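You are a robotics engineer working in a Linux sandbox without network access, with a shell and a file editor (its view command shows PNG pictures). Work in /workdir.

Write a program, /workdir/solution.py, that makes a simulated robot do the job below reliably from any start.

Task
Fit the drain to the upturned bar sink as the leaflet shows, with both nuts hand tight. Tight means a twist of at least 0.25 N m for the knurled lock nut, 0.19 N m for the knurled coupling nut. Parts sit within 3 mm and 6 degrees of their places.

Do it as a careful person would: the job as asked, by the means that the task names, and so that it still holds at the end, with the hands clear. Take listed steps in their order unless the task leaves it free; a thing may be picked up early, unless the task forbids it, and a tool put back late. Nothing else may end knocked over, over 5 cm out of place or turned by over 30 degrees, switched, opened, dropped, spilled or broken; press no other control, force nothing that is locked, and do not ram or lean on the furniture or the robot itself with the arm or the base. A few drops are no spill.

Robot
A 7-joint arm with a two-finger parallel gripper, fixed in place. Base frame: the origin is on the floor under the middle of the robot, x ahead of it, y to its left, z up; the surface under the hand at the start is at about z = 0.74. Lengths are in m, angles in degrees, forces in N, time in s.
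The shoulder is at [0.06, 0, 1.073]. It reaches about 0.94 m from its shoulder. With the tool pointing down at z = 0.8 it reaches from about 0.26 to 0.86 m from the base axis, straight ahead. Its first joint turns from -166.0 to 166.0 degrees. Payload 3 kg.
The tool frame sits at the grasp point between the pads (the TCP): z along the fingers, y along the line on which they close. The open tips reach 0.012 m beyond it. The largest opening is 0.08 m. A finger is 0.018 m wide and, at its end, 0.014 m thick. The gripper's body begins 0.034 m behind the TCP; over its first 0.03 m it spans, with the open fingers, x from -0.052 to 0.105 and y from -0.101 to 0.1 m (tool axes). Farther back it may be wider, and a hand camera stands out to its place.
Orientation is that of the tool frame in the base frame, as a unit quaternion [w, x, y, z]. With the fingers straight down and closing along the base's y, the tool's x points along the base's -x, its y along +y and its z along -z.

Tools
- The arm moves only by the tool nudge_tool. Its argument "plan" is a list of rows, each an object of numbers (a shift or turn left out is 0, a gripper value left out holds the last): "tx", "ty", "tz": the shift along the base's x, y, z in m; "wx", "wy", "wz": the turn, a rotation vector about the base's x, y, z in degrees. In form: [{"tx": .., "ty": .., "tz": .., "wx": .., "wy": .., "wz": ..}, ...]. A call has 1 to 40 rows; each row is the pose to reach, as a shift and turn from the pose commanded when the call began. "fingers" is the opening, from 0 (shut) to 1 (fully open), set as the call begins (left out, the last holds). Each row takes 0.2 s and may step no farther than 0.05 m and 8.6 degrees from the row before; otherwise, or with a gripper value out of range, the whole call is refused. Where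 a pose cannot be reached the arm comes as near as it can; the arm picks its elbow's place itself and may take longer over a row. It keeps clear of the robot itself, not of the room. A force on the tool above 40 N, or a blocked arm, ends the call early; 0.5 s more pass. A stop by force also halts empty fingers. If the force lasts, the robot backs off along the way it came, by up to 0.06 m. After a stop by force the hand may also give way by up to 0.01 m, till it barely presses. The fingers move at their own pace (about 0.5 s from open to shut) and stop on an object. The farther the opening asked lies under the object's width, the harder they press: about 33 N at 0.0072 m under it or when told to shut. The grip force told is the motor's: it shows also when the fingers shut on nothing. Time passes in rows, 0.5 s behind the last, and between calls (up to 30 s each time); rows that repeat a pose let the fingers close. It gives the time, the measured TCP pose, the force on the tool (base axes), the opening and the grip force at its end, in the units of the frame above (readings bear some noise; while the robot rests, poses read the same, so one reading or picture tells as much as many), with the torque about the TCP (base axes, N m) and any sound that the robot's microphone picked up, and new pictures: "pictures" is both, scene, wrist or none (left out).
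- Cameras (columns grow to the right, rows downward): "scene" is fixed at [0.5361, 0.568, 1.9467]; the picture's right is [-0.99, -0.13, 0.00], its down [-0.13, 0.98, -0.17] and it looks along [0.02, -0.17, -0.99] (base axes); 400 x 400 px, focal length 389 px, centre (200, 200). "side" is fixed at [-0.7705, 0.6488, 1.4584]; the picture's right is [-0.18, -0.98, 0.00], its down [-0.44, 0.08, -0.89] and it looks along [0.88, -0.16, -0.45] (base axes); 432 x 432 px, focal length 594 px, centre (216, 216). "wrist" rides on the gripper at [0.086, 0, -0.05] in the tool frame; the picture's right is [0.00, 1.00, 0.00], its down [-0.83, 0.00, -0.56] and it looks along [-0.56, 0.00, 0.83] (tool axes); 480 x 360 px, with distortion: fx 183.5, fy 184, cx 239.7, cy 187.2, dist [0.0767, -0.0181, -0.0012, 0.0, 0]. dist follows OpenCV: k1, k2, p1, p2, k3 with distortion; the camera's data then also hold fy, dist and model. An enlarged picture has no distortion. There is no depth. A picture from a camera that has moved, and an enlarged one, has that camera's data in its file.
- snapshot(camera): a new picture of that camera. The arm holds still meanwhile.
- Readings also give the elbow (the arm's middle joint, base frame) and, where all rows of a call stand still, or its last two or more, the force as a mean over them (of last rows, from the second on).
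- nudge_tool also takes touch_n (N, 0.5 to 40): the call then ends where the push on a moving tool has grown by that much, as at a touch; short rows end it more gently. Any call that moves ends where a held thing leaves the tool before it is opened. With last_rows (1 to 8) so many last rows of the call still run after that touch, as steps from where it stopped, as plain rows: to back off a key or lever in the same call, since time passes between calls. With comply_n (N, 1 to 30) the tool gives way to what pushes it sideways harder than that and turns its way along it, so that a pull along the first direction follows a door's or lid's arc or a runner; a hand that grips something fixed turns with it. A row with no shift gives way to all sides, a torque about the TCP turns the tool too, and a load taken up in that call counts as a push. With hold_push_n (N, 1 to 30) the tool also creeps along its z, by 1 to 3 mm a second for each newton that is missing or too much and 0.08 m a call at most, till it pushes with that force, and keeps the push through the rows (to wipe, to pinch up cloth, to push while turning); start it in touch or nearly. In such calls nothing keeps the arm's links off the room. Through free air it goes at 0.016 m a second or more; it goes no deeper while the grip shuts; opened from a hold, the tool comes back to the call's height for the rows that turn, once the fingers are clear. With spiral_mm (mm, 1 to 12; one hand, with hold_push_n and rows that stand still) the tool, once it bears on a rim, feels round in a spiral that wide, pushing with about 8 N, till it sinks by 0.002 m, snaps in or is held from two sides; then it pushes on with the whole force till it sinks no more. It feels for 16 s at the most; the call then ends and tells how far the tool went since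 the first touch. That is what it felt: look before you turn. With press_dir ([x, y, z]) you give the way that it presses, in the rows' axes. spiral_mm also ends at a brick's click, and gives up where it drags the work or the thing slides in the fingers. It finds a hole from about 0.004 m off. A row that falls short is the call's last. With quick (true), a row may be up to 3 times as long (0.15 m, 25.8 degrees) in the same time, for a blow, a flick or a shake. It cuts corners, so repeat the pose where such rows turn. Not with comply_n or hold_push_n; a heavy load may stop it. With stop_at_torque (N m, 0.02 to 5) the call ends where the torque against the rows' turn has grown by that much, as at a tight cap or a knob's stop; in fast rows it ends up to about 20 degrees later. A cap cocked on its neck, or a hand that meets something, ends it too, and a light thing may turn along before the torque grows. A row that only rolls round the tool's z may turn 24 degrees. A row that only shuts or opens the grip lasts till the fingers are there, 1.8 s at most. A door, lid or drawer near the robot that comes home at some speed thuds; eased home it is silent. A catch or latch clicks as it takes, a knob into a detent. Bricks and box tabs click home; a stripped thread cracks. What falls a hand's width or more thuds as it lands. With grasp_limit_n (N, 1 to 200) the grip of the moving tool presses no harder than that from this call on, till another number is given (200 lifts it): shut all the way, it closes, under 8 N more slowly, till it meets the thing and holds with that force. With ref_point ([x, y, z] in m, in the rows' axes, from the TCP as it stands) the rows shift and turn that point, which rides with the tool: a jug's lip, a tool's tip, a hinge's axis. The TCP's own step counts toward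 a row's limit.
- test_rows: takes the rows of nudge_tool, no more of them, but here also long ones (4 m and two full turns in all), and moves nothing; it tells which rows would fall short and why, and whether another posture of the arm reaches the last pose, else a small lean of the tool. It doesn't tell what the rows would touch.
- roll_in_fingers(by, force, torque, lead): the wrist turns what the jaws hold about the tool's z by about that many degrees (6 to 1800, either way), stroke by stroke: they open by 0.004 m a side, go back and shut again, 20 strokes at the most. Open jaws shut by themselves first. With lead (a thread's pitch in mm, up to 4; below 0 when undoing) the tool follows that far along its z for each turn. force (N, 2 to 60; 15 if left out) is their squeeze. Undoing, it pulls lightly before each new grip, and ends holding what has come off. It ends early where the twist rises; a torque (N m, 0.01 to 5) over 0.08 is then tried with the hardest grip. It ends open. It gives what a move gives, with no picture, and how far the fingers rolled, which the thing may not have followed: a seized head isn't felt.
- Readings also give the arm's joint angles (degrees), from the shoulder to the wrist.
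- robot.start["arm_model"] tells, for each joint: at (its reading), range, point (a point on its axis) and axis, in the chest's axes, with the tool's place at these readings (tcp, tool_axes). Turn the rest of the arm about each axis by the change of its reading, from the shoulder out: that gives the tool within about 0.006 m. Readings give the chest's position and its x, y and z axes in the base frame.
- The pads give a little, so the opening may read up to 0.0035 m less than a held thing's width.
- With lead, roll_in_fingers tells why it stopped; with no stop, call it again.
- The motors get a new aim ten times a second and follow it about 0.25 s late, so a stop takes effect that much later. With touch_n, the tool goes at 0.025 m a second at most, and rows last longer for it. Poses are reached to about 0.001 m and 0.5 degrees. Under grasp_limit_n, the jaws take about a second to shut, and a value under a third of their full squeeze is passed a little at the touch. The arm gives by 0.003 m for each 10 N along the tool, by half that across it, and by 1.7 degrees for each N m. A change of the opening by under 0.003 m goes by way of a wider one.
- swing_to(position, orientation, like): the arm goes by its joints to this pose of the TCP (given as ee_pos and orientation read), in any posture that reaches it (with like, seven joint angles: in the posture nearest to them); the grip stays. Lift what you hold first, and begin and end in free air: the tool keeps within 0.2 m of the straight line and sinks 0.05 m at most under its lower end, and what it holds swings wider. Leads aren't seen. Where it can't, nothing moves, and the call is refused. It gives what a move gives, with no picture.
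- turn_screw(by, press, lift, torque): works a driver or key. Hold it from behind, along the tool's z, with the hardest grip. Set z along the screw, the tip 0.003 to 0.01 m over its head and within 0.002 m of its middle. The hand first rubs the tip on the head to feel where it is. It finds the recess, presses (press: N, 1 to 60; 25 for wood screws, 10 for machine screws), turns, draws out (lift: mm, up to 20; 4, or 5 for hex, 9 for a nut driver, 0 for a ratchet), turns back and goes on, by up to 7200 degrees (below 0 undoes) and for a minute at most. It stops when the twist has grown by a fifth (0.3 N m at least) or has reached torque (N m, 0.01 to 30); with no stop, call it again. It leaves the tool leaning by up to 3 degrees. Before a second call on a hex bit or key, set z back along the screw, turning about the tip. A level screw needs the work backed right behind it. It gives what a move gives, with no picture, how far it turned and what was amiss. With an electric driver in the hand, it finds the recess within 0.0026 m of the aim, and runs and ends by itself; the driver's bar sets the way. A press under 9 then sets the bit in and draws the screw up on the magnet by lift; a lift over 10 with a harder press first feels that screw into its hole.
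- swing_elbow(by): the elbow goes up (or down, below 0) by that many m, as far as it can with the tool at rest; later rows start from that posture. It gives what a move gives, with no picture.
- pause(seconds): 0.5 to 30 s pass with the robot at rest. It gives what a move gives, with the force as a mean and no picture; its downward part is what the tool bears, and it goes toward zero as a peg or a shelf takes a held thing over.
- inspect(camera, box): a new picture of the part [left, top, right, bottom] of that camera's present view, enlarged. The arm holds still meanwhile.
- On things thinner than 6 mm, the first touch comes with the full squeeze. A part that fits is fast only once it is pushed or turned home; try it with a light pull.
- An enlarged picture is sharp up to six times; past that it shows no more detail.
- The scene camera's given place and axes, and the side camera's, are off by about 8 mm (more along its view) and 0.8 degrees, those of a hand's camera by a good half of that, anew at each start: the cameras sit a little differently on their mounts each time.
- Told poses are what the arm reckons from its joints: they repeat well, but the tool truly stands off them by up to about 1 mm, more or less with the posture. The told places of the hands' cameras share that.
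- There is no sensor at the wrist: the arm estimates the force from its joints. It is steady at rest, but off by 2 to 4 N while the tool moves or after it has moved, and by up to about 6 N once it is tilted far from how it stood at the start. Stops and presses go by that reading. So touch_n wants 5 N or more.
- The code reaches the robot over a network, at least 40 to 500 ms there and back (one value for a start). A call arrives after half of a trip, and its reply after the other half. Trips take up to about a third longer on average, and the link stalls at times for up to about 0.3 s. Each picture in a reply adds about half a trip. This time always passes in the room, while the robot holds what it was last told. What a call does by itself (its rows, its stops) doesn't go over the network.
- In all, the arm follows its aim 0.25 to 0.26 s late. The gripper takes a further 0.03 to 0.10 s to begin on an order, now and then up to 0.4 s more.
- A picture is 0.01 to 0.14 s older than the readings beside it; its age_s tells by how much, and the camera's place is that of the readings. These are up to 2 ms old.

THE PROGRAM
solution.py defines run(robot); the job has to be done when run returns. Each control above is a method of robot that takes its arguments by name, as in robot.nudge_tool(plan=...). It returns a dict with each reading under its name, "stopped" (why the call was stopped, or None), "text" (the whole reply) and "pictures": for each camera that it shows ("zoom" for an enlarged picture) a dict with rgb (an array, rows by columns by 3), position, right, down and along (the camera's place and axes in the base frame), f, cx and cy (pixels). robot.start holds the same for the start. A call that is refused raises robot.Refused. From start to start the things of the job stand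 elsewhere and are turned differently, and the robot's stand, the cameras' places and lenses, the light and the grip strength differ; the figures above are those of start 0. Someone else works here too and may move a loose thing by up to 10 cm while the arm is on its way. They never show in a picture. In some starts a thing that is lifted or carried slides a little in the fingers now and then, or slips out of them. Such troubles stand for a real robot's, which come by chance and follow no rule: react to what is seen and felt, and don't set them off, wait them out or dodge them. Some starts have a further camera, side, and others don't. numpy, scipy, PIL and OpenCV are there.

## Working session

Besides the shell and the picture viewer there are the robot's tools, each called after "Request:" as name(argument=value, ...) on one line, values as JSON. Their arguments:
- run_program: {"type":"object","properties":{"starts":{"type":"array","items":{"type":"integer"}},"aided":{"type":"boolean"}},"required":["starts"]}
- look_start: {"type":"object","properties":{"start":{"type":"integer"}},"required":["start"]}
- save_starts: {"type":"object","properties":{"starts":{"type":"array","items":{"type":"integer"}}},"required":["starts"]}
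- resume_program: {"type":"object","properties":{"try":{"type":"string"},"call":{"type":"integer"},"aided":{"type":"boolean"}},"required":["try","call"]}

Start 0 reads:
t: 0.0
ee_pos: [0.2674, 0.4918, 1.1652]
orientation: [0.0, 0.0, 1.0, 0.0]
contact_force: [0.0, 0.0, 0.0]
moment: [0.0, 0.0, 0.0]
finger_gap: 0.08
gripper_force: 0.1
joint angles: [66.9, -5.1, 0.2, 110.6, 0.0, 74.5, 67.2]
elbow: [0.081, 0.05, 1.3952]
chest position: [0.0001, -0.0, 1.0731]
chest axes: [[1.0, 0.0, 0.0], [0.0, 1.0, 0.0], [0.0, 0.0, 1.0]]
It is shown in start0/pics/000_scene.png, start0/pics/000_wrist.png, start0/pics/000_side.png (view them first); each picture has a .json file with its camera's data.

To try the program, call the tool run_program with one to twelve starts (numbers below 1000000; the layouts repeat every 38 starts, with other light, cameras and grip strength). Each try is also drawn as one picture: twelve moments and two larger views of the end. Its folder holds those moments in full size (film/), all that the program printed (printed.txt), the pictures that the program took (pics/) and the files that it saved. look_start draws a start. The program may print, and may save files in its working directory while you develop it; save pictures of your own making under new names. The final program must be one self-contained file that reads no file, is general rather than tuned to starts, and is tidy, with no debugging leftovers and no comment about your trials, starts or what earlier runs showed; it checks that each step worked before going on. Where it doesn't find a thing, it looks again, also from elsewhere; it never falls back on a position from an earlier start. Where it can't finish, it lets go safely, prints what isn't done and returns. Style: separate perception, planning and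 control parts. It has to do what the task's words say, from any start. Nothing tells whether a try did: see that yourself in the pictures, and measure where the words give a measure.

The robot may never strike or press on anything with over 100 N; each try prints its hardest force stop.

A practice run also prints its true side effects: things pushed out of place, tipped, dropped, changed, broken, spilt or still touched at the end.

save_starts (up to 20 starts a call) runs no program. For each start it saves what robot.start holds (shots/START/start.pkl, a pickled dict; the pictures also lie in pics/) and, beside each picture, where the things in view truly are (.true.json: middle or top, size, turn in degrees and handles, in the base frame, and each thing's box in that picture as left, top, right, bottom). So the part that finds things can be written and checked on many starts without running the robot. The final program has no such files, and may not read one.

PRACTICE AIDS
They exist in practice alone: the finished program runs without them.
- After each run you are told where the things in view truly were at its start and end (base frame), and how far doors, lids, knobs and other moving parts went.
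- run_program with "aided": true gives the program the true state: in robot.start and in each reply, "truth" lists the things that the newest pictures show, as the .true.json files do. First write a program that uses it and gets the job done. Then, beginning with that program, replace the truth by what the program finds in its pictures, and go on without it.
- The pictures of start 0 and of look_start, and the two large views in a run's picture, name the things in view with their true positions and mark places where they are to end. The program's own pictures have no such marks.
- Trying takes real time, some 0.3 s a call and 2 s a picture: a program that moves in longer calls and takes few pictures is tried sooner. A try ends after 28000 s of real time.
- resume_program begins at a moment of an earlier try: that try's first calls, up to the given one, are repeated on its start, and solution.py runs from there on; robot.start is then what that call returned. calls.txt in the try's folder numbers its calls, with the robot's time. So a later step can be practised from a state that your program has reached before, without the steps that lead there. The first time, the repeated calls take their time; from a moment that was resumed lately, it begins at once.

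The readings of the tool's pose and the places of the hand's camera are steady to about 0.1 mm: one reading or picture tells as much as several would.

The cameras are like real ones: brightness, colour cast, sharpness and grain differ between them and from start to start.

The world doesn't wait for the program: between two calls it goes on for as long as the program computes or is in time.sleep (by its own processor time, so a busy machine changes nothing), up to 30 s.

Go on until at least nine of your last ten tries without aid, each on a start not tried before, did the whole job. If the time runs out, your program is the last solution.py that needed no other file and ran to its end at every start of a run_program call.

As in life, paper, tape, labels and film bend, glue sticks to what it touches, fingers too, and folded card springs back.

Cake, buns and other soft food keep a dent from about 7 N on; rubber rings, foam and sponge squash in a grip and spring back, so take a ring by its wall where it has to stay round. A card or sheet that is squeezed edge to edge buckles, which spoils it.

```bash
cd /workdir; ls -laR . | head -50; cat start0/pics/*.json; nproc; python3 -V; pip list 2>/dev/null
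```

```text
.:
total 16
drwxr-xr-x  4 agent agent 4096 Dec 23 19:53 .
drwxr-xr-x 22 root  root  4096 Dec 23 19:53 ..
drwxr-xr-x  2 agent agent 4096 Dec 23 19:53 pics
drwxr-xr-x  3 agent agent 4096 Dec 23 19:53 start0

./pics:
total 8
drwxr-xr-x 2 agent agent 4096 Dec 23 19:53 .
drwxr-xr-x 4 agent agent 4096 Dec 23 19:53 ..

./start0:
total 12
drwxr-xr-x 3 agent agent 4096 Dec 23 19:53 .
drwxr-xr-x 4 agent agent 4096 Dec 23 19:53 ..
drwxr-xr-x 2 agent agent 4096 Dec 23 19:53 pics

./start0/pics:
total 880
drwxr-xr-x 2 agent agent   4096 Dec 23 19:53 .
drwxr-xr-x 3 agent agent   4096 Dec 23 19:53 ..
-rw-r--r-- 1 agent agent    197 Jan  1  1970 000_scene.json
-rw-r--r-- 1 agent agent 275117 Jan  1  1970 000_scene.png
-rw-r--r-- 1 agent agent    198 Jan  1  1970 000_side.json
-rw-r--r-- 1 agent agent 327977 Jan  1  1970 000_side.png
-rw-r--r-- 1 agent agent    272 Jan  1  1970 000_wrist.json
-rw-r--r-- 1 agent agent 268667 Jan  1  1970 000_wrist.png
{"position": [0.5361, 0.568, 1.9467], "right": [-0.991, -0.1341, 0.0], "down": [-0.1321, 0.9764, -0.1707], "along": [0.0229, -0.1692, -0.9853], "f": 389.0, "cx": 200.0, "cy": 200.0, "age_s": 0.047}{"position": [-0.7705, 0.6488, 1.4584], "right": [-0.1821, -0.9833, 0.0], "down": [-0.4426, 0.082, -0.8929], "along": [0.878, -0.1626, -0.4502], "f": 593.5, "cx": 216.0, "cy": 216.0, "age_s": 0.092}{"position": [0.1815, 0.4914, 1.2159], "right": [-0.0001, 1.0, 0.0003], "down": [0.8276, -0.0001, 0.5614], "along": [0.5614, 0.0004, -0.8276], "f": 183.5, "cx": 239.7, "cy": 187.2, "fy": 184.0, "dist": [0.0767, -0.0181, -0.0012, 0.0, 0], "model": "radial", "age_s": 0.046}2
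Python 3.13.15
```

View /workdir/start0/pics/000_scene.png

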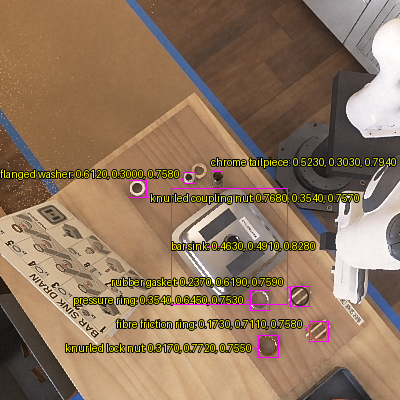

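View /workdir/start0/pics/000_wrist.png

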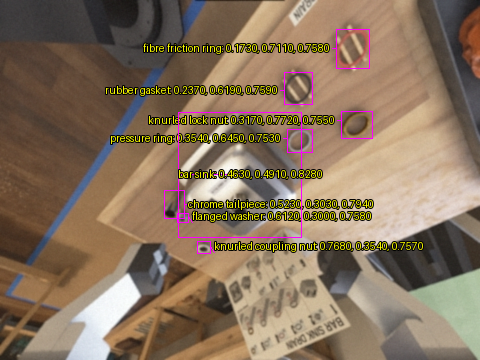

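View /workdir/start0/pics/000_side.png

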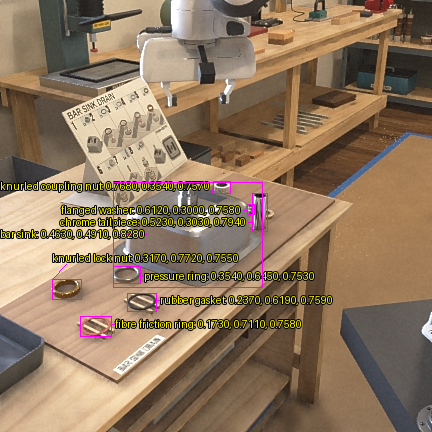

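Request:
save_starts(starts=[0,1,2,3,4,5,6,7,8,9,10,11,12,13,14,15,16,17,18,19])

```text
shots/0: start.pkl, pics/000_scene.true.json, pics/000_wrist.true.json, pics/000_side.true.json
shots/1: start.pkl, pics/000_scene.true.json, pics/000_wrist.true.json, pics/000_side.true.json
shots/2: start.pkl, pics/000_scene.true.json, pics/000_wrist.true.json, pics/000_side.true.json
shots/3: start.pkl, pics/000_scene.true.json, pics/000_wrist.true.json, pics/000_side.true.json
shots/4: start.pkl, pics/000_scene.true.json, pics/000_wrist.true.json, pics/000_side.true.json
shots/5: start.pkl, pics/000_scene.true.json, pics/000_wrist.true.json, pics/000_side.true.json
shots/6: start.pkl, pics/000_scene.true.json, pics/000_wrist.true.json, pics/000_side.true.json
shots/7: start.pkl, pics/000_scene.true.json, pics/000_wrist.true.json, pics/000_side.true.json
shots/8: start.pkl, pics/000_scene.true.json, pics/000_wrist.true.json, pics/000_side.true.json
shots/9: start.pkl, pics/000_scene.true.json, pics/000_wrist.true.json, pics/000_side.true.json
shots/10: start.pkl, pics/000_scene.true.json, pics/000_wrist.true.json, pics/000_side.true.json
shots/11: start.pkl, pics/000_scene.true.json, pics/000_wrist.true.json, pics/000_side.true.json
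shots/12: start.pkl, pics/000_scene.true.json, pics/000_wrist.true.json, pics/000_side.true.json
shots/13: start.pkl, pics/000_scene.true.json, pics/000_wrist.true.json, pics/000_side.true.json
shots/14: start.pkl, pics/000_scene.true.json, pics/000_wrist.true.json, pics/000_side.true.json
shots/15: start.pkl, pics/000_scene.true.json, pics/000_wrist.true.json, pics/000_side.true.json
shots/16: start.pkl, pics/000_scene.true.json, pics/000_wrist.true.json, pics/000_side.true.json
shots/17: start.pkl, pics/000_scene.true.json, pics/000_wrist.true.json, pics/000_side.true.json
shots/18: start.pkl, pics/000_scene.true.json, pics/000_wrist.true.json, pics/000_side.true.json
shots/19: start.pkl, pics/000_scene.true.json, pics/000_wrist.true.json, pics/000_side.true.json
```

Request:
save_starts(starts=[20,21,22,23,24,25,26,27,28,29,30,31,32,33,34,35,36,37])

```text
shots/20: start.pkl, pics/000_scene.true.json, pics/000_wrist.true.json, pics/000_side.true.json
shots/21: start.pkl, pics/000_scene.true.json, pics/000_wrist.true.json, pics/000_side.true.json
shots/22: start.pkl, pics/000_scene.true.json, pics/000_wrist.true.json, pics/000_side.true.json
shots/23: start.pkl, pics/000_scene.true.json, pics/000_wrist.true.json, pics/000_side.true.json
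shots/24: start.pkl, pics/000_scene.true.json, pics/000_wrist.true.json, pics/000_side.true.json
shots/25: start.pkl, pics/000_scene.true.json, pics/000_wrist.true.json, pics/000_side.true.json
shots/26: start.pkl, pics/000_scene.true.json, pics/000_wrist.true.json, pics/000_side.true.json
shots/27: start.pkl, pics/000_scene.true.json, pics/000_wrist.true.json, pics/000_side.true.json
shots/28: start.pkl, pics/000_scene.true.json, pics/000_wrist.true.json, pics/000_side.true.json
shots/29: start.pkl, pics/000_scene.true.json, pics/000_wrist.true.json, pics/000_side.true.json
shots/30: start.pkl, pics/000_scene.true.json, pics/000_wrist.true.json, pics/000_side.true.json
shots/31: start.pkl, pics/000_scene.true.json, pics/000_wrist.true.json, pics/000_side.true.json
shots/32: start.pkl, pics/000_scene.true.json, pics/000_wrist.true.json, pics/000_side.true.json
shots/33: start.pkl, pics/000_scene.true.json, pics/000_wrist.true.json, pics/000_side.true.json
shots/34: start.pkl, pics/000_scene.true.json, pics/000_wrist.true.json, pics/000_side.true.json
shots/35: start.pkl, pics/000_scene.true.json, pics/000_wrist.true.json, pics/000_side.true.json
shots/36: start.pkl, pics/000_scene.true.json, pics/000_wrist.true.json, pics/000_side.true.json
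shots/37: start.pkl, pics/000_scene.true.json, pics/000_wrist.true.json, pics/000_side.true.json
```

```bash
cd /workdir; ls shots/0 shots/0/pics; cat shots/0/pics/000_scene.true.json; python3 -c "
import pickle
d=pickle.load(open('shots/0/start.pkl','rb'))
for k,v in d.items():
    if k=='pictures':
        for c,p in v.items(): print(c,{a:(b if a!='rgb' else b.shape) for a,b in p.items()})
    else: print(k,repr(v))
"; python3 -c "
import numpy,scipy,cv2,PIL;print(numpy.__version__,scipy.__version__,cv2.__version__,PIL.__version__)"; python3 -c "import matplotlib"; python3 -c "import torch"; python3 -c "import sklearn"; which gcc g++ cc; free -g
```

```text
shots/0:
pics
start.pkl

shots/0/pics:
000_scene.json
000_scene.png
000_scene.true.json
000_side.json
000_side.png
000_side.true.json
000_wrist.json
000_wrist.png
000_wrist.true.json
{"time_s": 0.0, "things": [{"name": "rubber gasket", "centre": [0.237, 0.619, 0.759], "size": [0.058, 0.058, 0.004], "yaw": -45.0, "tilt": 0, "foot_top_z": [0.757, 0.76], "box": [290, 286, 309, 306]}, {"name": "fibre friction ring", "centre": [0.173, 0.711, 0.758], "size": [0.058, 0.058, 0.002], "yaw": -45.0, "tilt": 0, "foot_top_z": [0.757, 0.759], "box": [309, 321, 328, 341]}, {"name": "pressure ring", "centre": [0.354, 0.645, 0.753], "size": [0.058, 0.058, 0.009], "yaw": -140.0, "tilt": 0, "foot_top_z": [0.749, 0.758], "box": [250, 290, 269, 310]}, {"name": "flanged washer", "centre": [0.612, 0.3, 0.758], "size": [0.036, 0.036, 0.018], "yaw": -147.0, "tilt": 2, "foot_top_z": [0.749, 0.768], "box": [183, 172, 195, 183]}, {"name": "chrome tailpiece", "centre": [0.523, 0.303, 0.794], "size": [0.036, 0.036, 0.09], "yaw": -41.0, "tilt": 0, "foot_top_z": [0.749, 0.839], "box": [211, 171, 223, 188]}, {"name": "knurled lock nut", "centre":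 [0.317, 0.772, 0.755], "size": [0.057, 0.057, 0.013], "yaw": -99.0, "tilt": 0, "foot_top_z": [0.749, 0.762], "box": [258, 335, 278, 357]}, {"name": "knurled coupling nut", "centre": [0.768, 0.354, 0.757], "size": [0.048, 0.048, 0.016], "yaw": -105.0, "tilt": 0, "foot_top_z": [0.749, 0.765], "box": [129, 180, 146, 197]}, {"name": "bar sink", "centre": [0.463, 0.491, 0.828], "size": [0.28, 0.28, 0.158], "yaw": -45.0, "tilt": 0, "foot_top_z": [0.749, 0.907], "box": [171, 188, 287, 304]}]}stopped None
text 't: 0.0\nee_pos: [0.2674, 0.4918, 1.1652]\norientation: [0.0, 0.0, 1.0, 0.0]\ncontact_force: [0.0, 0.0, 0.0]\nmoment: [0.0, 0.0, 0.0]\nfinger_gap: 0.08\ngripper_force: 0.1\njoint angles: [66.9, -5.1, 0.2, 110.6, 0.0, 74.5, 67.2]\nelbow: [0.081, 0.05, 1.3952]\nchest position: [0.0001, -0.0, 1.0731]\nchest axes: [[1.0, 0.0, 0.0], [0.0, 1.0, 0.0], [0.0, 0.0, 1.0]]'
t 0.0
ee_pos [0.2674, 0.4918, 1.1652]
orientation [0.0, 0.0, 1.0, 0.0]
contact_force [0.0, 0.0, 0.0]
moment [0.0, 0.0, 0.0]
finger_gap 0.08
gripper_force 0.1
joint angles [66.9, -5.1, 0.2, 110.6, 0.0, 74.5, 67.2]
elbow [0.081, 0.05, 1.3952]
chest position [0.0001, -0.0, 1.0731]
chest axes [[1.0, 0.0, 0.0], [0.0, 1.0, 0.0], [0.0, 0.0, 1.0]]
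scene {'position': array([0.5361, 0.568 , 1.9467]), 'right': array([-0.991 , -0.1341,  0.    ]), 'down': array([-0.1321,  0.9764, -0.1707]), 'along': array([ 0.0229, -0.1692, -0.9853]), 'f': 389.0, 'cx': 200.0, 'cy': 200.0, 'age_s': 0.047, 'rgb': (400, 400, 3)}
wrist {'position': array([0.1815, 0.4914, 1.2159]), 'right': array([-1.e-04,  1.e+00,  3.e-04]), 'down': array([ 8.276e-01, -1.000e-04,  5.614e-01]), 'along': array([ 5.614e-01,  4.000e-04, -8.276e-01]), 'f': 183.5, 'cx': 239.7, 'cy': 187.2, 'fy': 184.0, 'dist': array([ 0.0767, -0.0181, -0.0012,  0.    ,  0.    ]), 'model': 'radial', 'age_s': 0.046, 'rgb': (360, 480, 3)}
side {'position': array([-0.7705,  0.6488,  1.4584]), 'right': array([-0.1821, -0.9833,  0.    ]), 'down': array([-0.4426,  0.082 , -0.8929]), 'along': array([ 0.878 , -0.1626, -0.4502]), 'f': 593.5, 'cx': 216.0, 'cy': 216.0, 'age_s': 0.092, 'rgb': (432, 432, 3)}
arm_model {'at': [66.92, -5.14, 0.21, 110.62, 0.0, 74.54, 67.15], 'range': [[-164.0, 164.0], [-99.0, 99.0], [-164.0, 164.0], [6.0, 174.0], [-164.0, 164.0], [-33.0, 179.0], [-209.0, 119.0]], 'point': [[0.06, 0.0, 0.0], [0.06, 0.0, 0.0], [0.0489, -0.0261, 0.3147], [0.0808, 0.0497, 0.3221], [0.2332, 0.4109, 0.2992], [0.2332, 0.4109, 0.2992], [0.2675, 0.492, 0.1922]], 'axis': [[0.0, 0.0, 1.0], [-0.9199, 0.3921, 0.0], [-0.0351, -0.0825, 0.996], [-0.9214, 0.3887, -0.0003], [0.3747, 0.8879, -0.2668], [-0.9214, 0.3887, -0.0003], [0.0002, -0.0003, -1.0]], 'slides': [False, False, False, False, False, False, False], 'tcp': [0.2675, 0.4919, 0.0922], 'tool_axes': [[-1.0, 0.0004, -0.0002], [0.0004, 1.0, -0.0003], [0.0002, -0.0003, -1.0]]}
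2.3.5 1.16.1 4.12.0 12.3.0
               total        used        free      shared  buff/cache   available
Mem:               3           0           3           0           0           3
Swap:              0           0           0Traceback (most recent call last):
  File "<string>", line 1, in <module>
    import matplotlib
ModuleNotFoundError: No module named 'matplotlib'
Traceback (most recent call last):
  File "<string>", line 1, in <module>
    import torch
ModuleNotFoundError: No module named 'torch'
Traceback (most recent call last):
  File "<string>", line 1, in <module>
    import sklearn
ModuleNotFoundError: No module named 'sklearn'
which: no gcc in (/usr/local/sbin:/usr/local/bin:/usr/sbin:/usr/bin:/sbin:/bin)
which: no g++ in (/usr/local/sbin:/usr/local/bin:/usr/sbin:/usr/bin:/sbin:/bin)
which: no cc in (/usr/local/sbin:/usr/local/bin:/usr/sbin:/usr/bin:/sbin:/bin)
```

```bash
cd /workdir; mkdir -p dev; cat > dev/sheet0.py <<'E'
import pickle,json,numpy as np,cv2
ims=[]
for s in range(38):
    d=pickle.load(open(f'shots/{s}/start.pkl','rb'))
    t={}
    for c in d['pictures']:
        for x in json.load(open(f'shots/{s}/pics/000_{c}.true.json'))['things']: t[x['name']]=x
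    print(s,list(d['pictures']),d['ee_pos'],d['orientation'],d['chest position'],d['pictures']['scene']['rgb'].shape,d['pictures']['scene']['position'],d['pictures']['wrist']['f'])
    for n,x in t.items(): print('    ',n,x['centre'],x['size'],x['yaw'],x['tilt'],x['foot_top_z'])
    im=cv2.resize(d['pictures']['scene']['rgb'],(400,400)).copy()
    cv2.putText(im,str(s),(5,25),0,0.9,(255,0,0),2)
    ims.append(im)
while len(ims)%20: ims.append(ims[0]*0)
for k in range(2):
    cv2.imwrite(f'dev/scenes{k}.png',np.vstack([np.hstack(ims[k*20+r*5:k*20+r*5+5]) for r in range(4)])[...,::-1])
E
python3 dev/sheet0.py > dev/starts.txt; head -75 dev/starts.txt; grep -v '^ ' dev/starts.txt
```

```text
0 ['scene', 'wrist', 'side'] [0.2674, 0.4918, 1.1652] [0.0, 0.0, 1.0, 0.0] [0.0001, -0.0, 1.0731] (400, 400, 3) [0.5361 0.568  1.9467] 183.5
     rubber gasket [0.237, 0.619, 0.759] [0.058, 0.058, 0.004] -45.0 0 [0.757, 0.76]
     fibre friction ring [0.173, 0.711, 0.758] [0.058, 0.058, 0.002] -45.0 0 [0.757, 0.759]
     pressure ring [0.354, 0.645, 0.753] [0.058, 0.058, 0.009] -140.0 0 [0.749, 0.758]
     flanged washer [0.612, 0.3, 0.758] [0.036, 0.036, 0.018] -147.0 2 [0.749, 0.768]
     chrome tailpiece [0.523, 0.303, 0.794] [0.036, 0.036, 0.09] -41.0 0 [0.749, 0.839]
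     knurled lock nut [0.317, 0.772, 0.755] [0.057, 0.057, 0.013] -99.0 0 [0.749, 0.762]
     knurled coupling nut [0.768, 0.354, 0.757] [0.048, 0.048, 0.016] -105.0 0 [0.749, 0.765]
     bar sink [0.463, 0.491, 0.828] [0.28, 0.28, 0.158] -45.0 0 [0.749, 0.907]
1 ['scene', 'wrist', 'side'] [0.3815, 0.2103, 1.0922] [0.0, 0.001, 1.0, -0.001] [-0.0, -0.0001, 1.073] (400, 400, 3) [0.232  0.5602 1.8948] 183.5
     rubber gasket [0.237, 0.689, 0.759] [0.058, 0.058, 0.004] -45.0 0 [0.757, 0.76]
     fibre friction ring [0.173, 0.781, 0.758] [0.058, 0.058, 0.002] -45.0 0 [0.757, 0.759]
     pressure ring [0.429, 0.803, 0.753] [0.058, 0.058, 0.009] 38.0 0 [0.749, 0.758]
     flanged washer [0.585, 0.426, 0.758] [0.036, 0.036, 0.018] 103.0 0 [0.749, 0.767]
     chrome tailpiece [0.531, 0.37, 0.794] [0.036, 0.036, 0.09] -149.0 0 [0.749, 0.839]
     knurled lock nut [0.086, 0.805, 0.755] [0.057, 0.057, 0.013] 41.0 0 [0.749, 0.762]
     knurled coupling nut [0.672, 0.361, 0.757] [0.048, 0.048, 0.016] -164.0 0 [0.749, 0.765]
     bar sink [0.463, 0.562, 0.828] [0.28, 0.28, 0.158] -45.0 0 [0.749, 0.907]
2 ['scene', 'wrist', 'side'] [0.388, 0.2912, 1.0652] [0.0, 0.0, 1.0, 0.0] [0.0, -0.0001, 1.0732] (400, 400, 3) [0.296  0.3007 1.8746] 183.5
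     rubber gasket [0.237, 0.619, 0.759] [0.058, 0.058, 0.004] -45.0 0 [0.757, 0.76]
     fibre friction ring [0.173, 0.711, 0.758] [0.058, 0.058, 0.002] -45.0 0 [0.757, 0.759]
     pressure ring [0.344, 0.661, 0.753] [0.058, 0.058, 0.009] 138.0 0 [0.749, 0.758]
     flanged washer [0.769, 0.231, 0.758] [0.036, 0.036, 0.018] 88.0 0 [0.749, 0.767]
     chrome tailpiece [0.621, 0.148, 0.794] [0.036, 0.036, 0.09] 93.0 0 [0.749, 0.839]
     knurled lock nut [0.294, 0.791, 0.755] [0.057, 0.057, 0.013] -71.0 0 [0.749, 0.762]
     knurled coupling nut [0.682, 0.442, 0.757] [0.048, 0.048, 0.016] -70.0 0 [0.749, 0.765]
     bar sink [0.463, 0.491, 0.828] [0.28, 0.28, 0.158] -45.0 0 [0.749, 0.907]
     drain job board [0.456, 0.484, 0.749] [0.88, 0.34, 0.018] -45.0 0 [0.74, 0.758]
3 ['scene', 'wrist', 'side'] [0.3577, 0.1841, 1.1117] [0.0, 0.0, 1.0, 0.0] [0.0, -0.0001, 1.073] (400, 400, 3) [0.0922 0.0405 1.8685] 183.5
     rubber gasket [0.166, 0.477, 0.759] [0.058, 0.058, 0.004] -45.0 0 [0.757, 0.76]
     fibre friction ring [0.103, 0.569, 0.758] [0.058, 0.058, 0.002] -45.0 0 [0.757, 0.759]
     pressure ring [0.274, 0.682, 0.753] [0.058, 0.058, 0.009] -134.0 0 [0.749, 0.758]
     flanged washer [0.67, 0.251, 0.758] [0.036, 0.036, 0.018] -10.0 0 [0.749, 0.767]
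     chrome tailpiece [0.534, 0.042, 0.794] [0.036, 0.036, 0.09] -160.0 0 [0.749, 0.839]
     knurled lock nut [0.252, 0.53, 0.755] [0.057, 0.057, 0.013] -125.0 0 [0.749, 0.762]
     knurled coupling nut [0.657, 0.115, 0.757] [0.048, 0.048, 0.016] 90.0 0 [0.749, 0.765]
     bar sink [0.392, 0.35, 0.828] [0.28, 0.28, 0.158] -45.0 0 [0.749, 0.907]
     drain job board [0.385, 0.343, 0.749] [0.88, 0.34, 0.018] -45.0 0 [0.74, 0.758]
4 ['scene', 'wrist', 'side'] [0.1496, 0.4985, 1.0859] [0.0, 0.0, 1.0, 0.0] [0.0, 0.0, 1.0731] (400, 400, 3) [ 0.2961 -0.0633  2.1391] 183.5
     rubber gasket [0.237, 0.548, 0.759] [0.058, 0.058, 0.004] -45.0 0 [0.757, 0.76]
     fibre friction ring [0.173, 0.64, 0.758] [0.058, 0.058, 0.002] -45.0 0 [0.757, 0.759]
     pressure ring [0.237, 0.739, 0.753] [0.058, 0.058, 0.009] -37.0 0 [0.749, 0.758]
     flanged washer [0.716, 0.189, 0.758] [0.036, 0.036, 0.018] -96.0 0 [0.749, 0.767]
     chrome tailpiece [0.671, 0.317, 0.794] [0.036, 0.036, 0.09] 90.0 0 [0.749, 0.839]
     knurled lock nut [0.181, 0.492, 0.755] [0.057, 0.057, 0.013] -130.0 0 [0.749, 0.762]
     knurled coupling nut [0.68, 0.126, 0.757] [0.048, 0.048, 0.016] -16.0 0 [0.749, 0.765]
     bar sink [0.463, 0.421, 0.828] [0.28, 0.28, 0.158] -45.0 0 [0.749, 0.907]
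5 ['scene', 'wrist', 'side'] [0.1559, 0.5141, 1.1313] [0.0, 0.0, 1.0, 0.0] [0.0002, -0.0001, 1.0731] (400, 400, 3) [0.4412 0.2258 1.8952] 183.5
     rubber gasket [0.202, 0.654, 0.759] [0.058, 0.058, 0.004] -45.0 0 [0.757, 0.76]
     fibre friction ring [0.138, 0.746, 0.758] [0.058, 0.058, 0.002] -45.0 0 [0.757, 0.759]
     pressure ring [0.244, 0.726, 0.753] [0.058, 0.058, 0.009] 140.0 0 [0.749, 0.758]
     flanged washer [0.494, 0.248, 0.758] [0.036, 0.036, 0.018] -80.0 0 [0.749, 0.767]
     chrome tailpiece [0.69, 0.362, 0.794] [0.036, 0.036, 0.09] 24.0 0 [0.749, 0.839]
     knurled lock nut [0.376, 0.813, 0.754] [0.057, 0.057, 0.013] 19.0 16 [0.737, 0.771]
     knurled coupling nut [0.552, 0.363, 0.757] [0.048, 0.048, 0.016] 1.0 0 [0.749, 0.765]
     bar sink [0.428, 0.527, 0.828] [0.28, 0.28, 0.158] -45.0 0 [0.749, 0.907]
6 ['scene', 'wrist', 'side'] [0.2302, 0.5097, 1.1533] [0.0, -0.001, 1.0, -0.001] [-0.0, -0.0001, 1.0729] (400, 400, 3) [0.5301 0.4757 1.9154] 183.5
     rubber gasket [0.272, 0.513, 0.759] [0.058, 0.058, 0.004] -45.0 0 [0.757, 0.76]
     fibre friction ring [0.209, 0.605, 0.758] [0.058, 0.058, 0.002] -45.0 0 [0.757, 0.759]
     pressure ring [0.355, 0.728, 0.753] [0.058, 0.058, 0.009] 35.0 0 [0.749, 0.758]
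     flanged washer [0.665, 0.088, 0.758] [0.036, 0.036, 0.018] -95.0 0 [0.749, 0.767]
     chrome tailpiece [0.684, 0.272, 0.794] [0.036, 0.036, 0.09] 114.0 0 [0.749, 0.839]
     knurled lock nut [0.414, 0.605, 0.755] [0.057, 0.057, 0.013] -99.0 0 [0.749, 0.762]
     knurled coupling nut [0.74, 0.208, 0.757] [0.048, 0.048, 0.016] -61.0 0 [0.749, 0.765]
     bar sink [0.499, 0.385, 0.828] [0.28, 0.28, 0.158] -45.0 0 [0.749, 0.907]
7 ['scene', 'wrist', 'side'] [0.133, 0.3691, 1.1073] [0.0, -0.001, 1.0, 0.0] [-0.0003, 0.0001, 1.0731] (400, 400, 3) [0.2602 0.2782 1.9395] 183.5
     rubber gasket [0.131, 0.583, 0.759] [0.058, 0.058, 0.004] -45.0 0 [0.757, 0.76]
     fibre friction ring [0.067, 0.675, 0.758] [0.058, 0.058, 0.002] -45.0 0 [0.757, 0.759]
     pressure ring [0.146, 0.812, 0.753] [0.058, 0.058, 0.009] 92.0 0 [0.749, 0.758]
     flanged washer [0.634, 0.159, 0.758] [0.036, 0.036, 0.018] 95.0 0 [0.749, 0.767]
     chrome tailpiece [0.619, 0.413, 0.794] [0.036, 0.036, 0.09] 33.0 0 [0.749, 0.839]
     knurled lock nut [0.257, 0.778, 0.755] [0.057, 0.057, 0.013] 138.0 0 [0.749, 0.762]
     knurled coupling nut [0.491, 0.136, 0.757] [0.048, 0.048, 0.016] 162.0 0 [0.749, 0.765]
     bar sink [0.357, 0.456, 0.828] [0.28, 0.28, 0.158] -45.0 0 [0.749, 0.907]
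     drain job board [0.35, 0.449, 0.749] [0.88, 0.34, 0.018] -45.0 0 [0.74, 0.758]
0 ['scene', 'wrist', 'side'] [0.2674, 0.4918, 1.1652] [0.0, 0.0, 1.0, 0.0] [0.0001, -0.0, 1.0731] (400, 400, 3) [0.5361 0.568  1.9467] 183.5
1 ['scene', 'wrist', 'side'] [0.3815, 0.2103, 1.0922] [0.0, 0.001, 1.0, -0.001] [-0.0, -0.0001, 1.073] (400, 400, 3) [0.232  0.5602 1.8948] 183.5
2 ['scene', 'wrist', 'side'] [0.388, 0.2912, 1.0652] [0.0, 0.0, 1.0, 0.0] [0.0, -0.0001, 1.0732] (400, 400, 3) [0.296  0.3007 1.8746] 183.5
3 ['scene', 'wrist', 'side'] [0.3577, 0.1841, 1.1117] [0.0, 0.0, 1.0, 0.0] [0.0, -0.0001, 1.073] (400, 400, 3) [0.0922 0.0405 1.8685] 183.5
4 ['scene', 'wrist', 'side'] [0.1496, 0.4985, 1.0859] [0.0, 0.0, 1.0, 0.0] [0.0, 0.0, 1.0731] (400, 400, 3) [ 0.2961 -0.0633  2.1391] 183.5
5 ['scene', 'wrist', 'side'] [0.1559, 0.5141, 1.1313] [0.0, 0.0, 1.0, 0.0] [0.0002, -0.0001, 1.0731] (400, 400, 3) [0.4412 0.2258 1.8952] 183.5
6 ['scene', 'wrist', 'side'] [0.2302, 0.5097, 1.1533] [0.0, -0.001, 1.0, -0.001] [-0.0, -0.0001, 1.0729] (400, 400, 3) [0.5301 0.4757 1.9154] 183.5
7 ['scene', 'wrist', 'side'] [0.133, 0.3691, 1.1073] [0.0, -0.001, 1.0, 0.0] [-0.0003, 0.0001, 1.0731] (400, 400, 3) [0.2602 0.2782 1.9395] 183.5
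8 ['scene', 'wrist', 'side'] [0.4249, 0.3642, 1.1034] [0.0, 0.001, 1.0, 0.0] [-0.0, 0.0001, 1.0728] (400, 400, 3) [0.3966 0.3328 1.912 ] 183.5
9 ['scene', 'wrist', 'side'] [0.0978, 0.512, 1.086] [0.0, 0.0, 1.0, 0.0] [-0.0001, 0.0, 1.0729] (400, 400, 3) [0.3383 0.1567 1.8791] 183.5
10 ['scene', 'wrist', 'side'] [0.4007, 0.0901, 1.0672] [0.001, 0.0, 1.0, 0.0] [0.0, -0.0002, 1.073] (400, 400, 3) [0.065  0.439  1.8407] 183.5
11 ['scene', 'wrist', 'side'] [0.3893, 0.1295, 1.0779] [0.0, 0.001, 1.0, 0.001] [-0.0001, 0.0001, 1.0729] (400, 400, 3) [0.2075 0.3499 1.8654] 183.5
12 ['scene', 'wrist', 'side'] [0.0402, 0.4324, 1.1115] [0.0, 0.0, 1.0, 0.0] [-0.0002, -0.0002, 1.0729] (400, 400, 3) [0.1478 0.3075 1.9023] 183.5
13 ['scene', 'wrist', 'side'] [-0.0047, 0.3932, 1.0814] [0.0, 0.0, 1.0, 0.0] [-0.0001, 0.0, 1.0729] (400, 400, 3) [ 0.4154 -0.0536  1.8747] 183.5
14 ['scene', 'wrist', 'side'] [0.0545, 0.5285, 1.0934] [0.0, 0.0, 1.0, 0.0] [0.0, -0.0, 1.0729] (400, 400, 3) [0.331  0.0479 1.8775] 183.5
15 ['scene', 'wrist', 'side'] [0.2738, 0.4006, 1.167] [0.0, 0.0, 1.0, 0.0] [-0.0001, 0.0001, 1.0729] (400, 400, 3) [0.5596 0.1905 1.854 ] 183.5
16 ['scene', 'wrist', 'side'] [0.2706, 0.2649, 1.1558] [0.0, 0.0, 1.0, 0.0] [-0.0001, -0.0, 1.0728] (400, 400, 3) [0.2654 0.1626 1.8235] 183.5
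17 ['scene', 'wrist', 'side'] [0.3792, 0.2061, 1.1286] [0.0, 0.0, 1.0, 0.0] [-0.0002, 0.0002, 1.0731] (400, 400, 3) [0.2577 0.3848 1.8581] 183.5
18 ['scene', 'wrist', 'side'] [0.2015, 0.5206, 1.0692] [0.0, 0.0, 1.0, 0.0] [0.0, -0.0001, 1.073] (400, 400, 3) [0.2846 0.0759 1.8669] 183.5
19 ['scene', 'wrist', 'side'] [0.047, 0.4601, 1.067] [0.0, 0.0, 1.0, 0.0] [-0.0002, -0.0001, 1.0729] (400, 400, 3) [0.2372 0.1717 1.9185] 183.5
20 ['scene', 'wrist', 'side'] [0.2814, 0.3953, 1.1337] [0.0, 0.0, 1.0, 0.0] [0.0001, -0.0, 1.073] (400, 400, 3) [0.0722 0.3293 1.8929] 183.5
21 ['scene', 'wrist', 'side'] [0.3852, 0.0875, 1.0947] [0.0, 0.0, 1.0, 0.0] [-0.0, 0.0001, 1.073] (400, 400, 3) [-0.0718  0.4222  1.8848] 183.5
22 ['scene', 'wrist', 'side'] [0.24, 0.5057, 1.17] [0.0, -0.001, 1.0, 0.0] [-0.0001, 0.0, 1.0732] (400, 400, 3) [0.4168 0.3539 1.8624] 183.5
23 ['scene', 'wrist', 'side'] [0.3783, 0.1985, 1.1201] [0.0, 0.0, 1.0, 0.0] [-0.0001, -0.0001, 1.0729] (400, 400, 3) [0.2989 0.3366 1.8835] 183.5
24 ['scene', 'wrist', 'side'] [0.0728, 0.4279, 1.0788] [0.0, 0.0, 1.0, 0.0] [-0.0001, -0.0001, 1.0729] (400, 400, 3) [0.127  0.3578 1.8547] 183.5
25 ['scene', 'wrist', 'side'] [0.1316, 0.4628, 1.1486] [0.0, 0.0, 1.0, 0.0] [0.0001, -0.0, 1.0732] (400, 400, 3) [0.4347 0.1695 1.8842] 183.5
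26 ['scene', 'wrist', 'side'] [0.0863, 0.5174, 1.1601] [-0.001, 0.001, 1.0, -0.001] [-0.0, 0.0, 1.0733] (400, 400, 3) [0.4833 0.0962 1.8581] 183.5
27 ['scene', 'wrist', 'side'] [0.1448, 0.4997, 1.1324] [0.0, 0.0, 1.0, 0.0] [0.0001, -0.0001, 1.0729] (400, 400, 3) [0.3725 0.0627 1.8668] 183.5
28 ['scene', 'wrist', 'side'] [0.1464, 0.4598, 1.0781] [0.0, 0.0, 1.0, 0.0] [0.0001, -0.0001, 1.0731] (400, 400, 3) [0.2383 0.5188 1.8369] 183.5
29 ['scene', 'wrist', 'side'] [0.0215, 0.5176, 1.1245] [0.0, 0.0, 1.0, -0.001] [-0.0001, -0.0001, 1.0731] (400, 400, 3) [0.156  0.2641 1.8935] 183.5
30 ['scene', 'wrist', 'side'] [0.0454, 0.4336, 1.0778] [0.0, 0.001, 1.0, 0.0] [0.0001, 0.0, 1.0732] (400, 400, 3) [0.2159 0.3544 1.8644] 183.5
31 ['scene', 'wrist', 'side'] [-0.0293, 0.4835, 1.103] [-0.001, 0.0, 1.0, 0.0] [-0.0001, 0.0002, 1.0731] (400, 400, 3) [0.3954 0.1151 1.7851] 183.5
32 ['scene', 'wrist', 'side'] [0.3483, 0.4286, 1.1109] [0.0, 0.0, 1.0, 0.0] [-0.0001, -0.0, 1.0732] (400, 400, 3) [0.1791 0.3657 1.8932] 183.5
33 ['scene', 'wrist', 'side'] [0.0393, 0.4197, 1.1092] [0.0, 0.002, 1.0, 0.001] [0.0001, 0.0001, 1.0731] (400, 400, 3) [0.183  0.2717 2.1697] 183.5
34 ['scene', 'wrist', 'side'] [0.2733, 0.4708, 1.1554] [0.0, 0.001, 1.0, 0.0] [0.0001, -0.0, 1.0729] (400, 400, 3) [0.205  0.5602 1.8497] 183.5
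35 ['scene', 'wrist', 'side'] [0.2885, 0.39, 1.1125] [0.0, 0.0, 1.0, 0.0] [-0.0001, -0.0, 1.073] (400, 400, 3) [0.143  0.2636 1.8763] 183.5
36 ['scene', 'wrist', 'side'] [0.1586, 0.4612, 1.1267] [0.0, 0.001, 1.0, 0.0] [-0.0001, -0.0, 1.0728] (400, 400, 3) [0.315  0.0889 1.887 ] 183.5
37 ['scene', 'wrist', 'side'] [0.426, 0.0619, 1.1552] [0.0, -0.001, 1.0, 0.0] [-0.0001, -0.0, 1.0728] (400, 400, 3) [0.2756 0.1559 1.9185] 183.5
```

View /workdir/dev/scenes0.png

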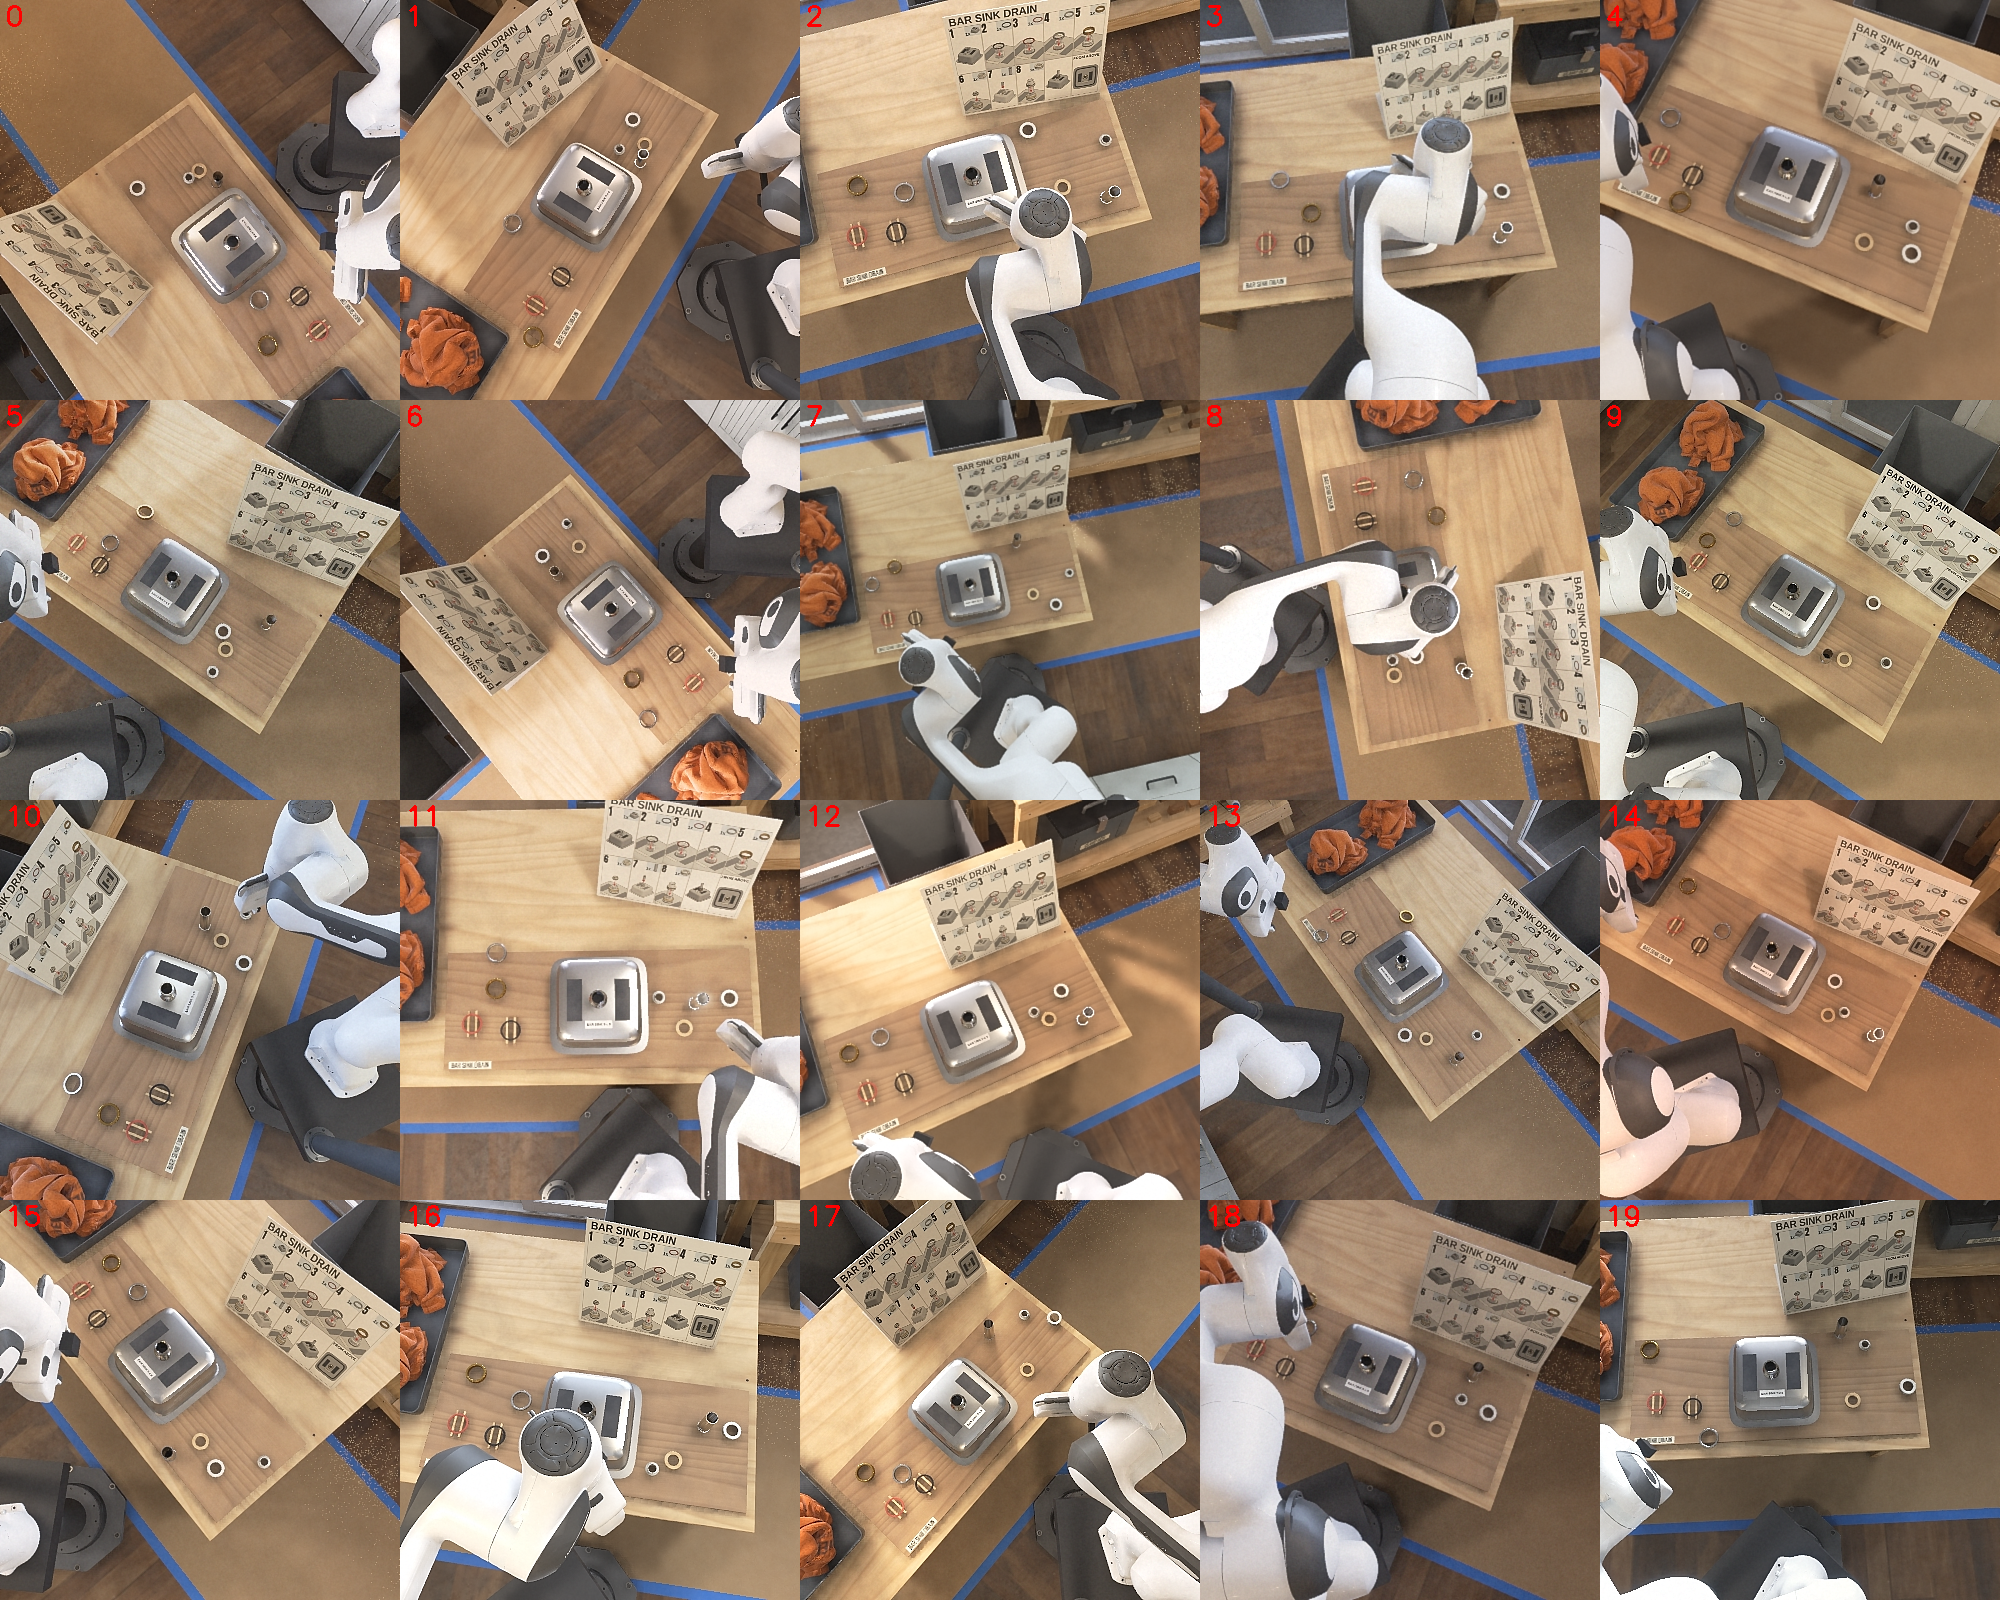

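```bash
cd /workdir; cat > dev/lay.py <<'E'
import pickle,json,numpy as np
for s in range(38):
    d=pickle.load(open(f'shots/{s}/start.pkl','rb'))
    t={}
    for c in d['pictures']:
        for x in json.load(open(f'shots/{s}/pics/000_{c}.true.json'))['things']: t[x['name']]=x
    S=t['bar sink']; c=np.array(S['centre'][:2]); a=np.radians(S['yaw']); R=np.array([[np.cos(a),np.sin(a)],[-np.sin(a),np.cos(a)]])
    o=f"{s:2d} {c} {S['yaw']:.0f} "
    for n in ['rubber gasket','fibre friction ring','pressure ring','knurled lock nut','flanged washer','chrome tailpiece','knurled coupling nut']:
        if n in t:
            x=t[n]; p=R@(np.array(x['centre'][:2])-c)*1000
            o+=f"|{p[0]:4.0f},{p[1]:4.0f} r{np.hypot(*x['centre'][:2])*100:.0f}"+(f" T{x['tilt']}z{x['centre'][2]}" if x['tilt']>2 or x['foot_top_z'][0]<0.748 else '')
        else: o+='| -'
    print(o,[n for n in t if n not in ['rubber gasket','fibre friction ring','pressure ring','knurled lock nut','flanged washer','chrome tailpiece','knurled coupling nut','bar sink','drain job board']])
E
python3 dev/lay.py
cat > solution.py <<'E'
import numpy as np, pickle
from scipy.spatial.transform import Rotation as Rot
from PIL import Image
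def R_of(q): return Rot.from_quat([q[1],q[2],q[3],q[0]])
class A:
    def __init__(s,r):
        s.r=r; s.last=r.start; s.p=np.array(r.start['ee_pos']); s.R=R_of(r.start['orientation'])
    def go(s,p,R,**k):
        d=np.array(p)-s.p; w=(R*s.R.inv()).as_rotvec(degrees=True)
        n=int(max(1,np.ceil(np.linalg.norm(d)/0.04),np.ceil(np.linalg.norm(w)/8)))
        rows=[dict(zip(['tx','ty','tz','wx','wy','wz'],map(float,np.r_[d,w]*(i+1)/n))) for i in range(n)]
        s.last=s.r.nudge_tool(plan=rows,**k); s.p=np.array(p); s.R=R
        print(s.last['text']); return s.last
def down(yaw,pitch=0):
    return Rot.from_euler('z',yaw,degrees=True)*Rot.from_euler('y',-pitch,degrees=True)*Rot.from_quat([0,1,0,0])
def run(robot):
    a=A(robot)
    print(robot.start.keys(), [x for x in dir(robot) if not x.startswith('_')])
    T={t['name']:t for t in robot.start['truth']}
    c=np.array(T['bar sink']['centre'])
    u=np.array([1,-1,0])/2**.5; v=np.array([1,1,0])/2**.5
    p=c+0.21*u+0.12*v; p[2]=1.08
    a.go(p,down(45,10))
    r=robot.snapshot(camera='wrist'); print(r.keys(), r['text'])
    r=robot.inspect(camera='wrist',box=[90,130,390,360]); print(r['text'], {k:(v if k!='rgb' else v.shape) for k,v in r['pictures']['zoom'].items()})
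    for b in ([130,160,250,280],[230,160,350,280],[130,240,250,360],[230,240,350,360]):
        r=robot.inspect(camera='wrist',box=b); print({k:(v if k!='rgb' else v.shape) for k,v in r['pictures']['zoom'].items()})
    for n,t in T.items():
        if 'board' in n: continue
        p=np.array(t['centre']); p[2]=t['foot_top_z'][1]+0.06
        yaw=np.degrees(np.arctan2(p[1],p[0]))
        q=a.p.copy(); q[2]=1.0; a.go(q,a.R)
        q=p.copy(); q[2]=1.0; a.go(q,down(45))
        if n!='bar sink': p[2]=max(p[2],0.87)
        a.go(p,down(45))
        r=robot.snapshot(camera='wrist'); w=r['pictures']['wrist']
        d=np.array(t['centre']); 
        if n=='bar sink': d[2]=0.885
        d=d-w['position']; z=d@w['along']; x=w['cx']+w['f']*(d@w['right'])/z; y=w['cy']+w['f']*(d@w['down'])/z
        h=max(30,0.055/z*w['f'])
        r=robot.inspect(camera='wrist',box=[int(x-h),int(y-h),int(x+h),int(y+h)]); print(n,r['text'],r.get('truth'))
E
```

```text
 0 [0.463 0.491] -45 |-250, -69 r66|-361, -49 r73|-186,  32 r74|-302,  95 r83| 240, -30 r68| 175, -91 r60| 313, 119 r85 []
 1 [0.463 0.562] -45 |-250, -70 r73|-360, -50 r80|-194, 146 r91|-438, -95 r81| 182, -10 r72| 184, -88 r65| 290,   6 r76 []
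 2 [0.463 0.491] -45 |-250, -69 r66|-361, -49 r73|-204,  36 r75|-332,  93 r84| 400,  33 r80| 354,-131 r64| 190, 120 r81 []
 3 [0.392 0.35 ] -45 |-250, -70 r51|-359, -49 r58|-318, 151 r73|-226,  28 r59| 267, 127 r72| 318,-117 r54| 354,  21 r67 []
 4 [0.463 0.421] -45 |-250, -70 r60|-360, -50 r66|-385,  65 r78|-250,-149 r52| 343,  15 r74| 221,  74 r74| 362, -55 r69 []
 5 [0.428 0.527] -45 |-250, -70 r68|-360, -50 r76|-271,  11 r77|-239, 165 r90 T16z0.754| 244,-151 r55| 302,  69 r78| 204, -28 r66 []
 6 [0.499 0.385] -45 |-251, -70 r58|-361, -49 r64|-344, 141 r81|-216,  95 r73| 327, -93 r67| 211,  51 r74| 296,  45 r77 []
 7 [0.357 0.456] -45 |-250, -70 r60|-360, -50 r68|-401, 103 r83|-298, 157 r82| 406, -14 r65| 216, 155 r74| 321,-132 r51 []
 8 [0.357 0.385] -45 |-250, -69 r53|-361, -49 r61|-352, 106 r73|-224, 156 r72| 193, -66 r49| 261, 141 r71| 194,   7 r56 []
 9 [0.392 0.491] -45 |-250, -69 r64|-360, -49 r72|-354, 153 r89|-383,  32 r80| 357,  -8 r68| 187, -96 r54| 226, 144 r78 []
10 [0.357 0.385] -45 |-250, -69 r53|-361, -49 r61|-308, 164 r76 T16z0.752|-347,  39 r67| 351,-110 r53| 272,  -4 r58| 193,-159 r40 []
11 [0.286 0.456] -45 |-250, -70 r59|-360, -50 r68|-296, 156 r80|-295,  50 r71| 171,  18 r55| 276,   1 r55| 370,  12 r59 []Traceback (most recent call last):
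  File "/workdir/dev/lay.py", line 7, in <module>
    S=t['bar sink']; c=np.array(S['centre'][:2]); a=np.radians(S['yaw']); R=np.array([[np.cos(a),np.sin(a)],[-np.sin(a),np.cos(a)]])
      ~^^^^^^^^^^^^
KeyError: 'bar sink'
```

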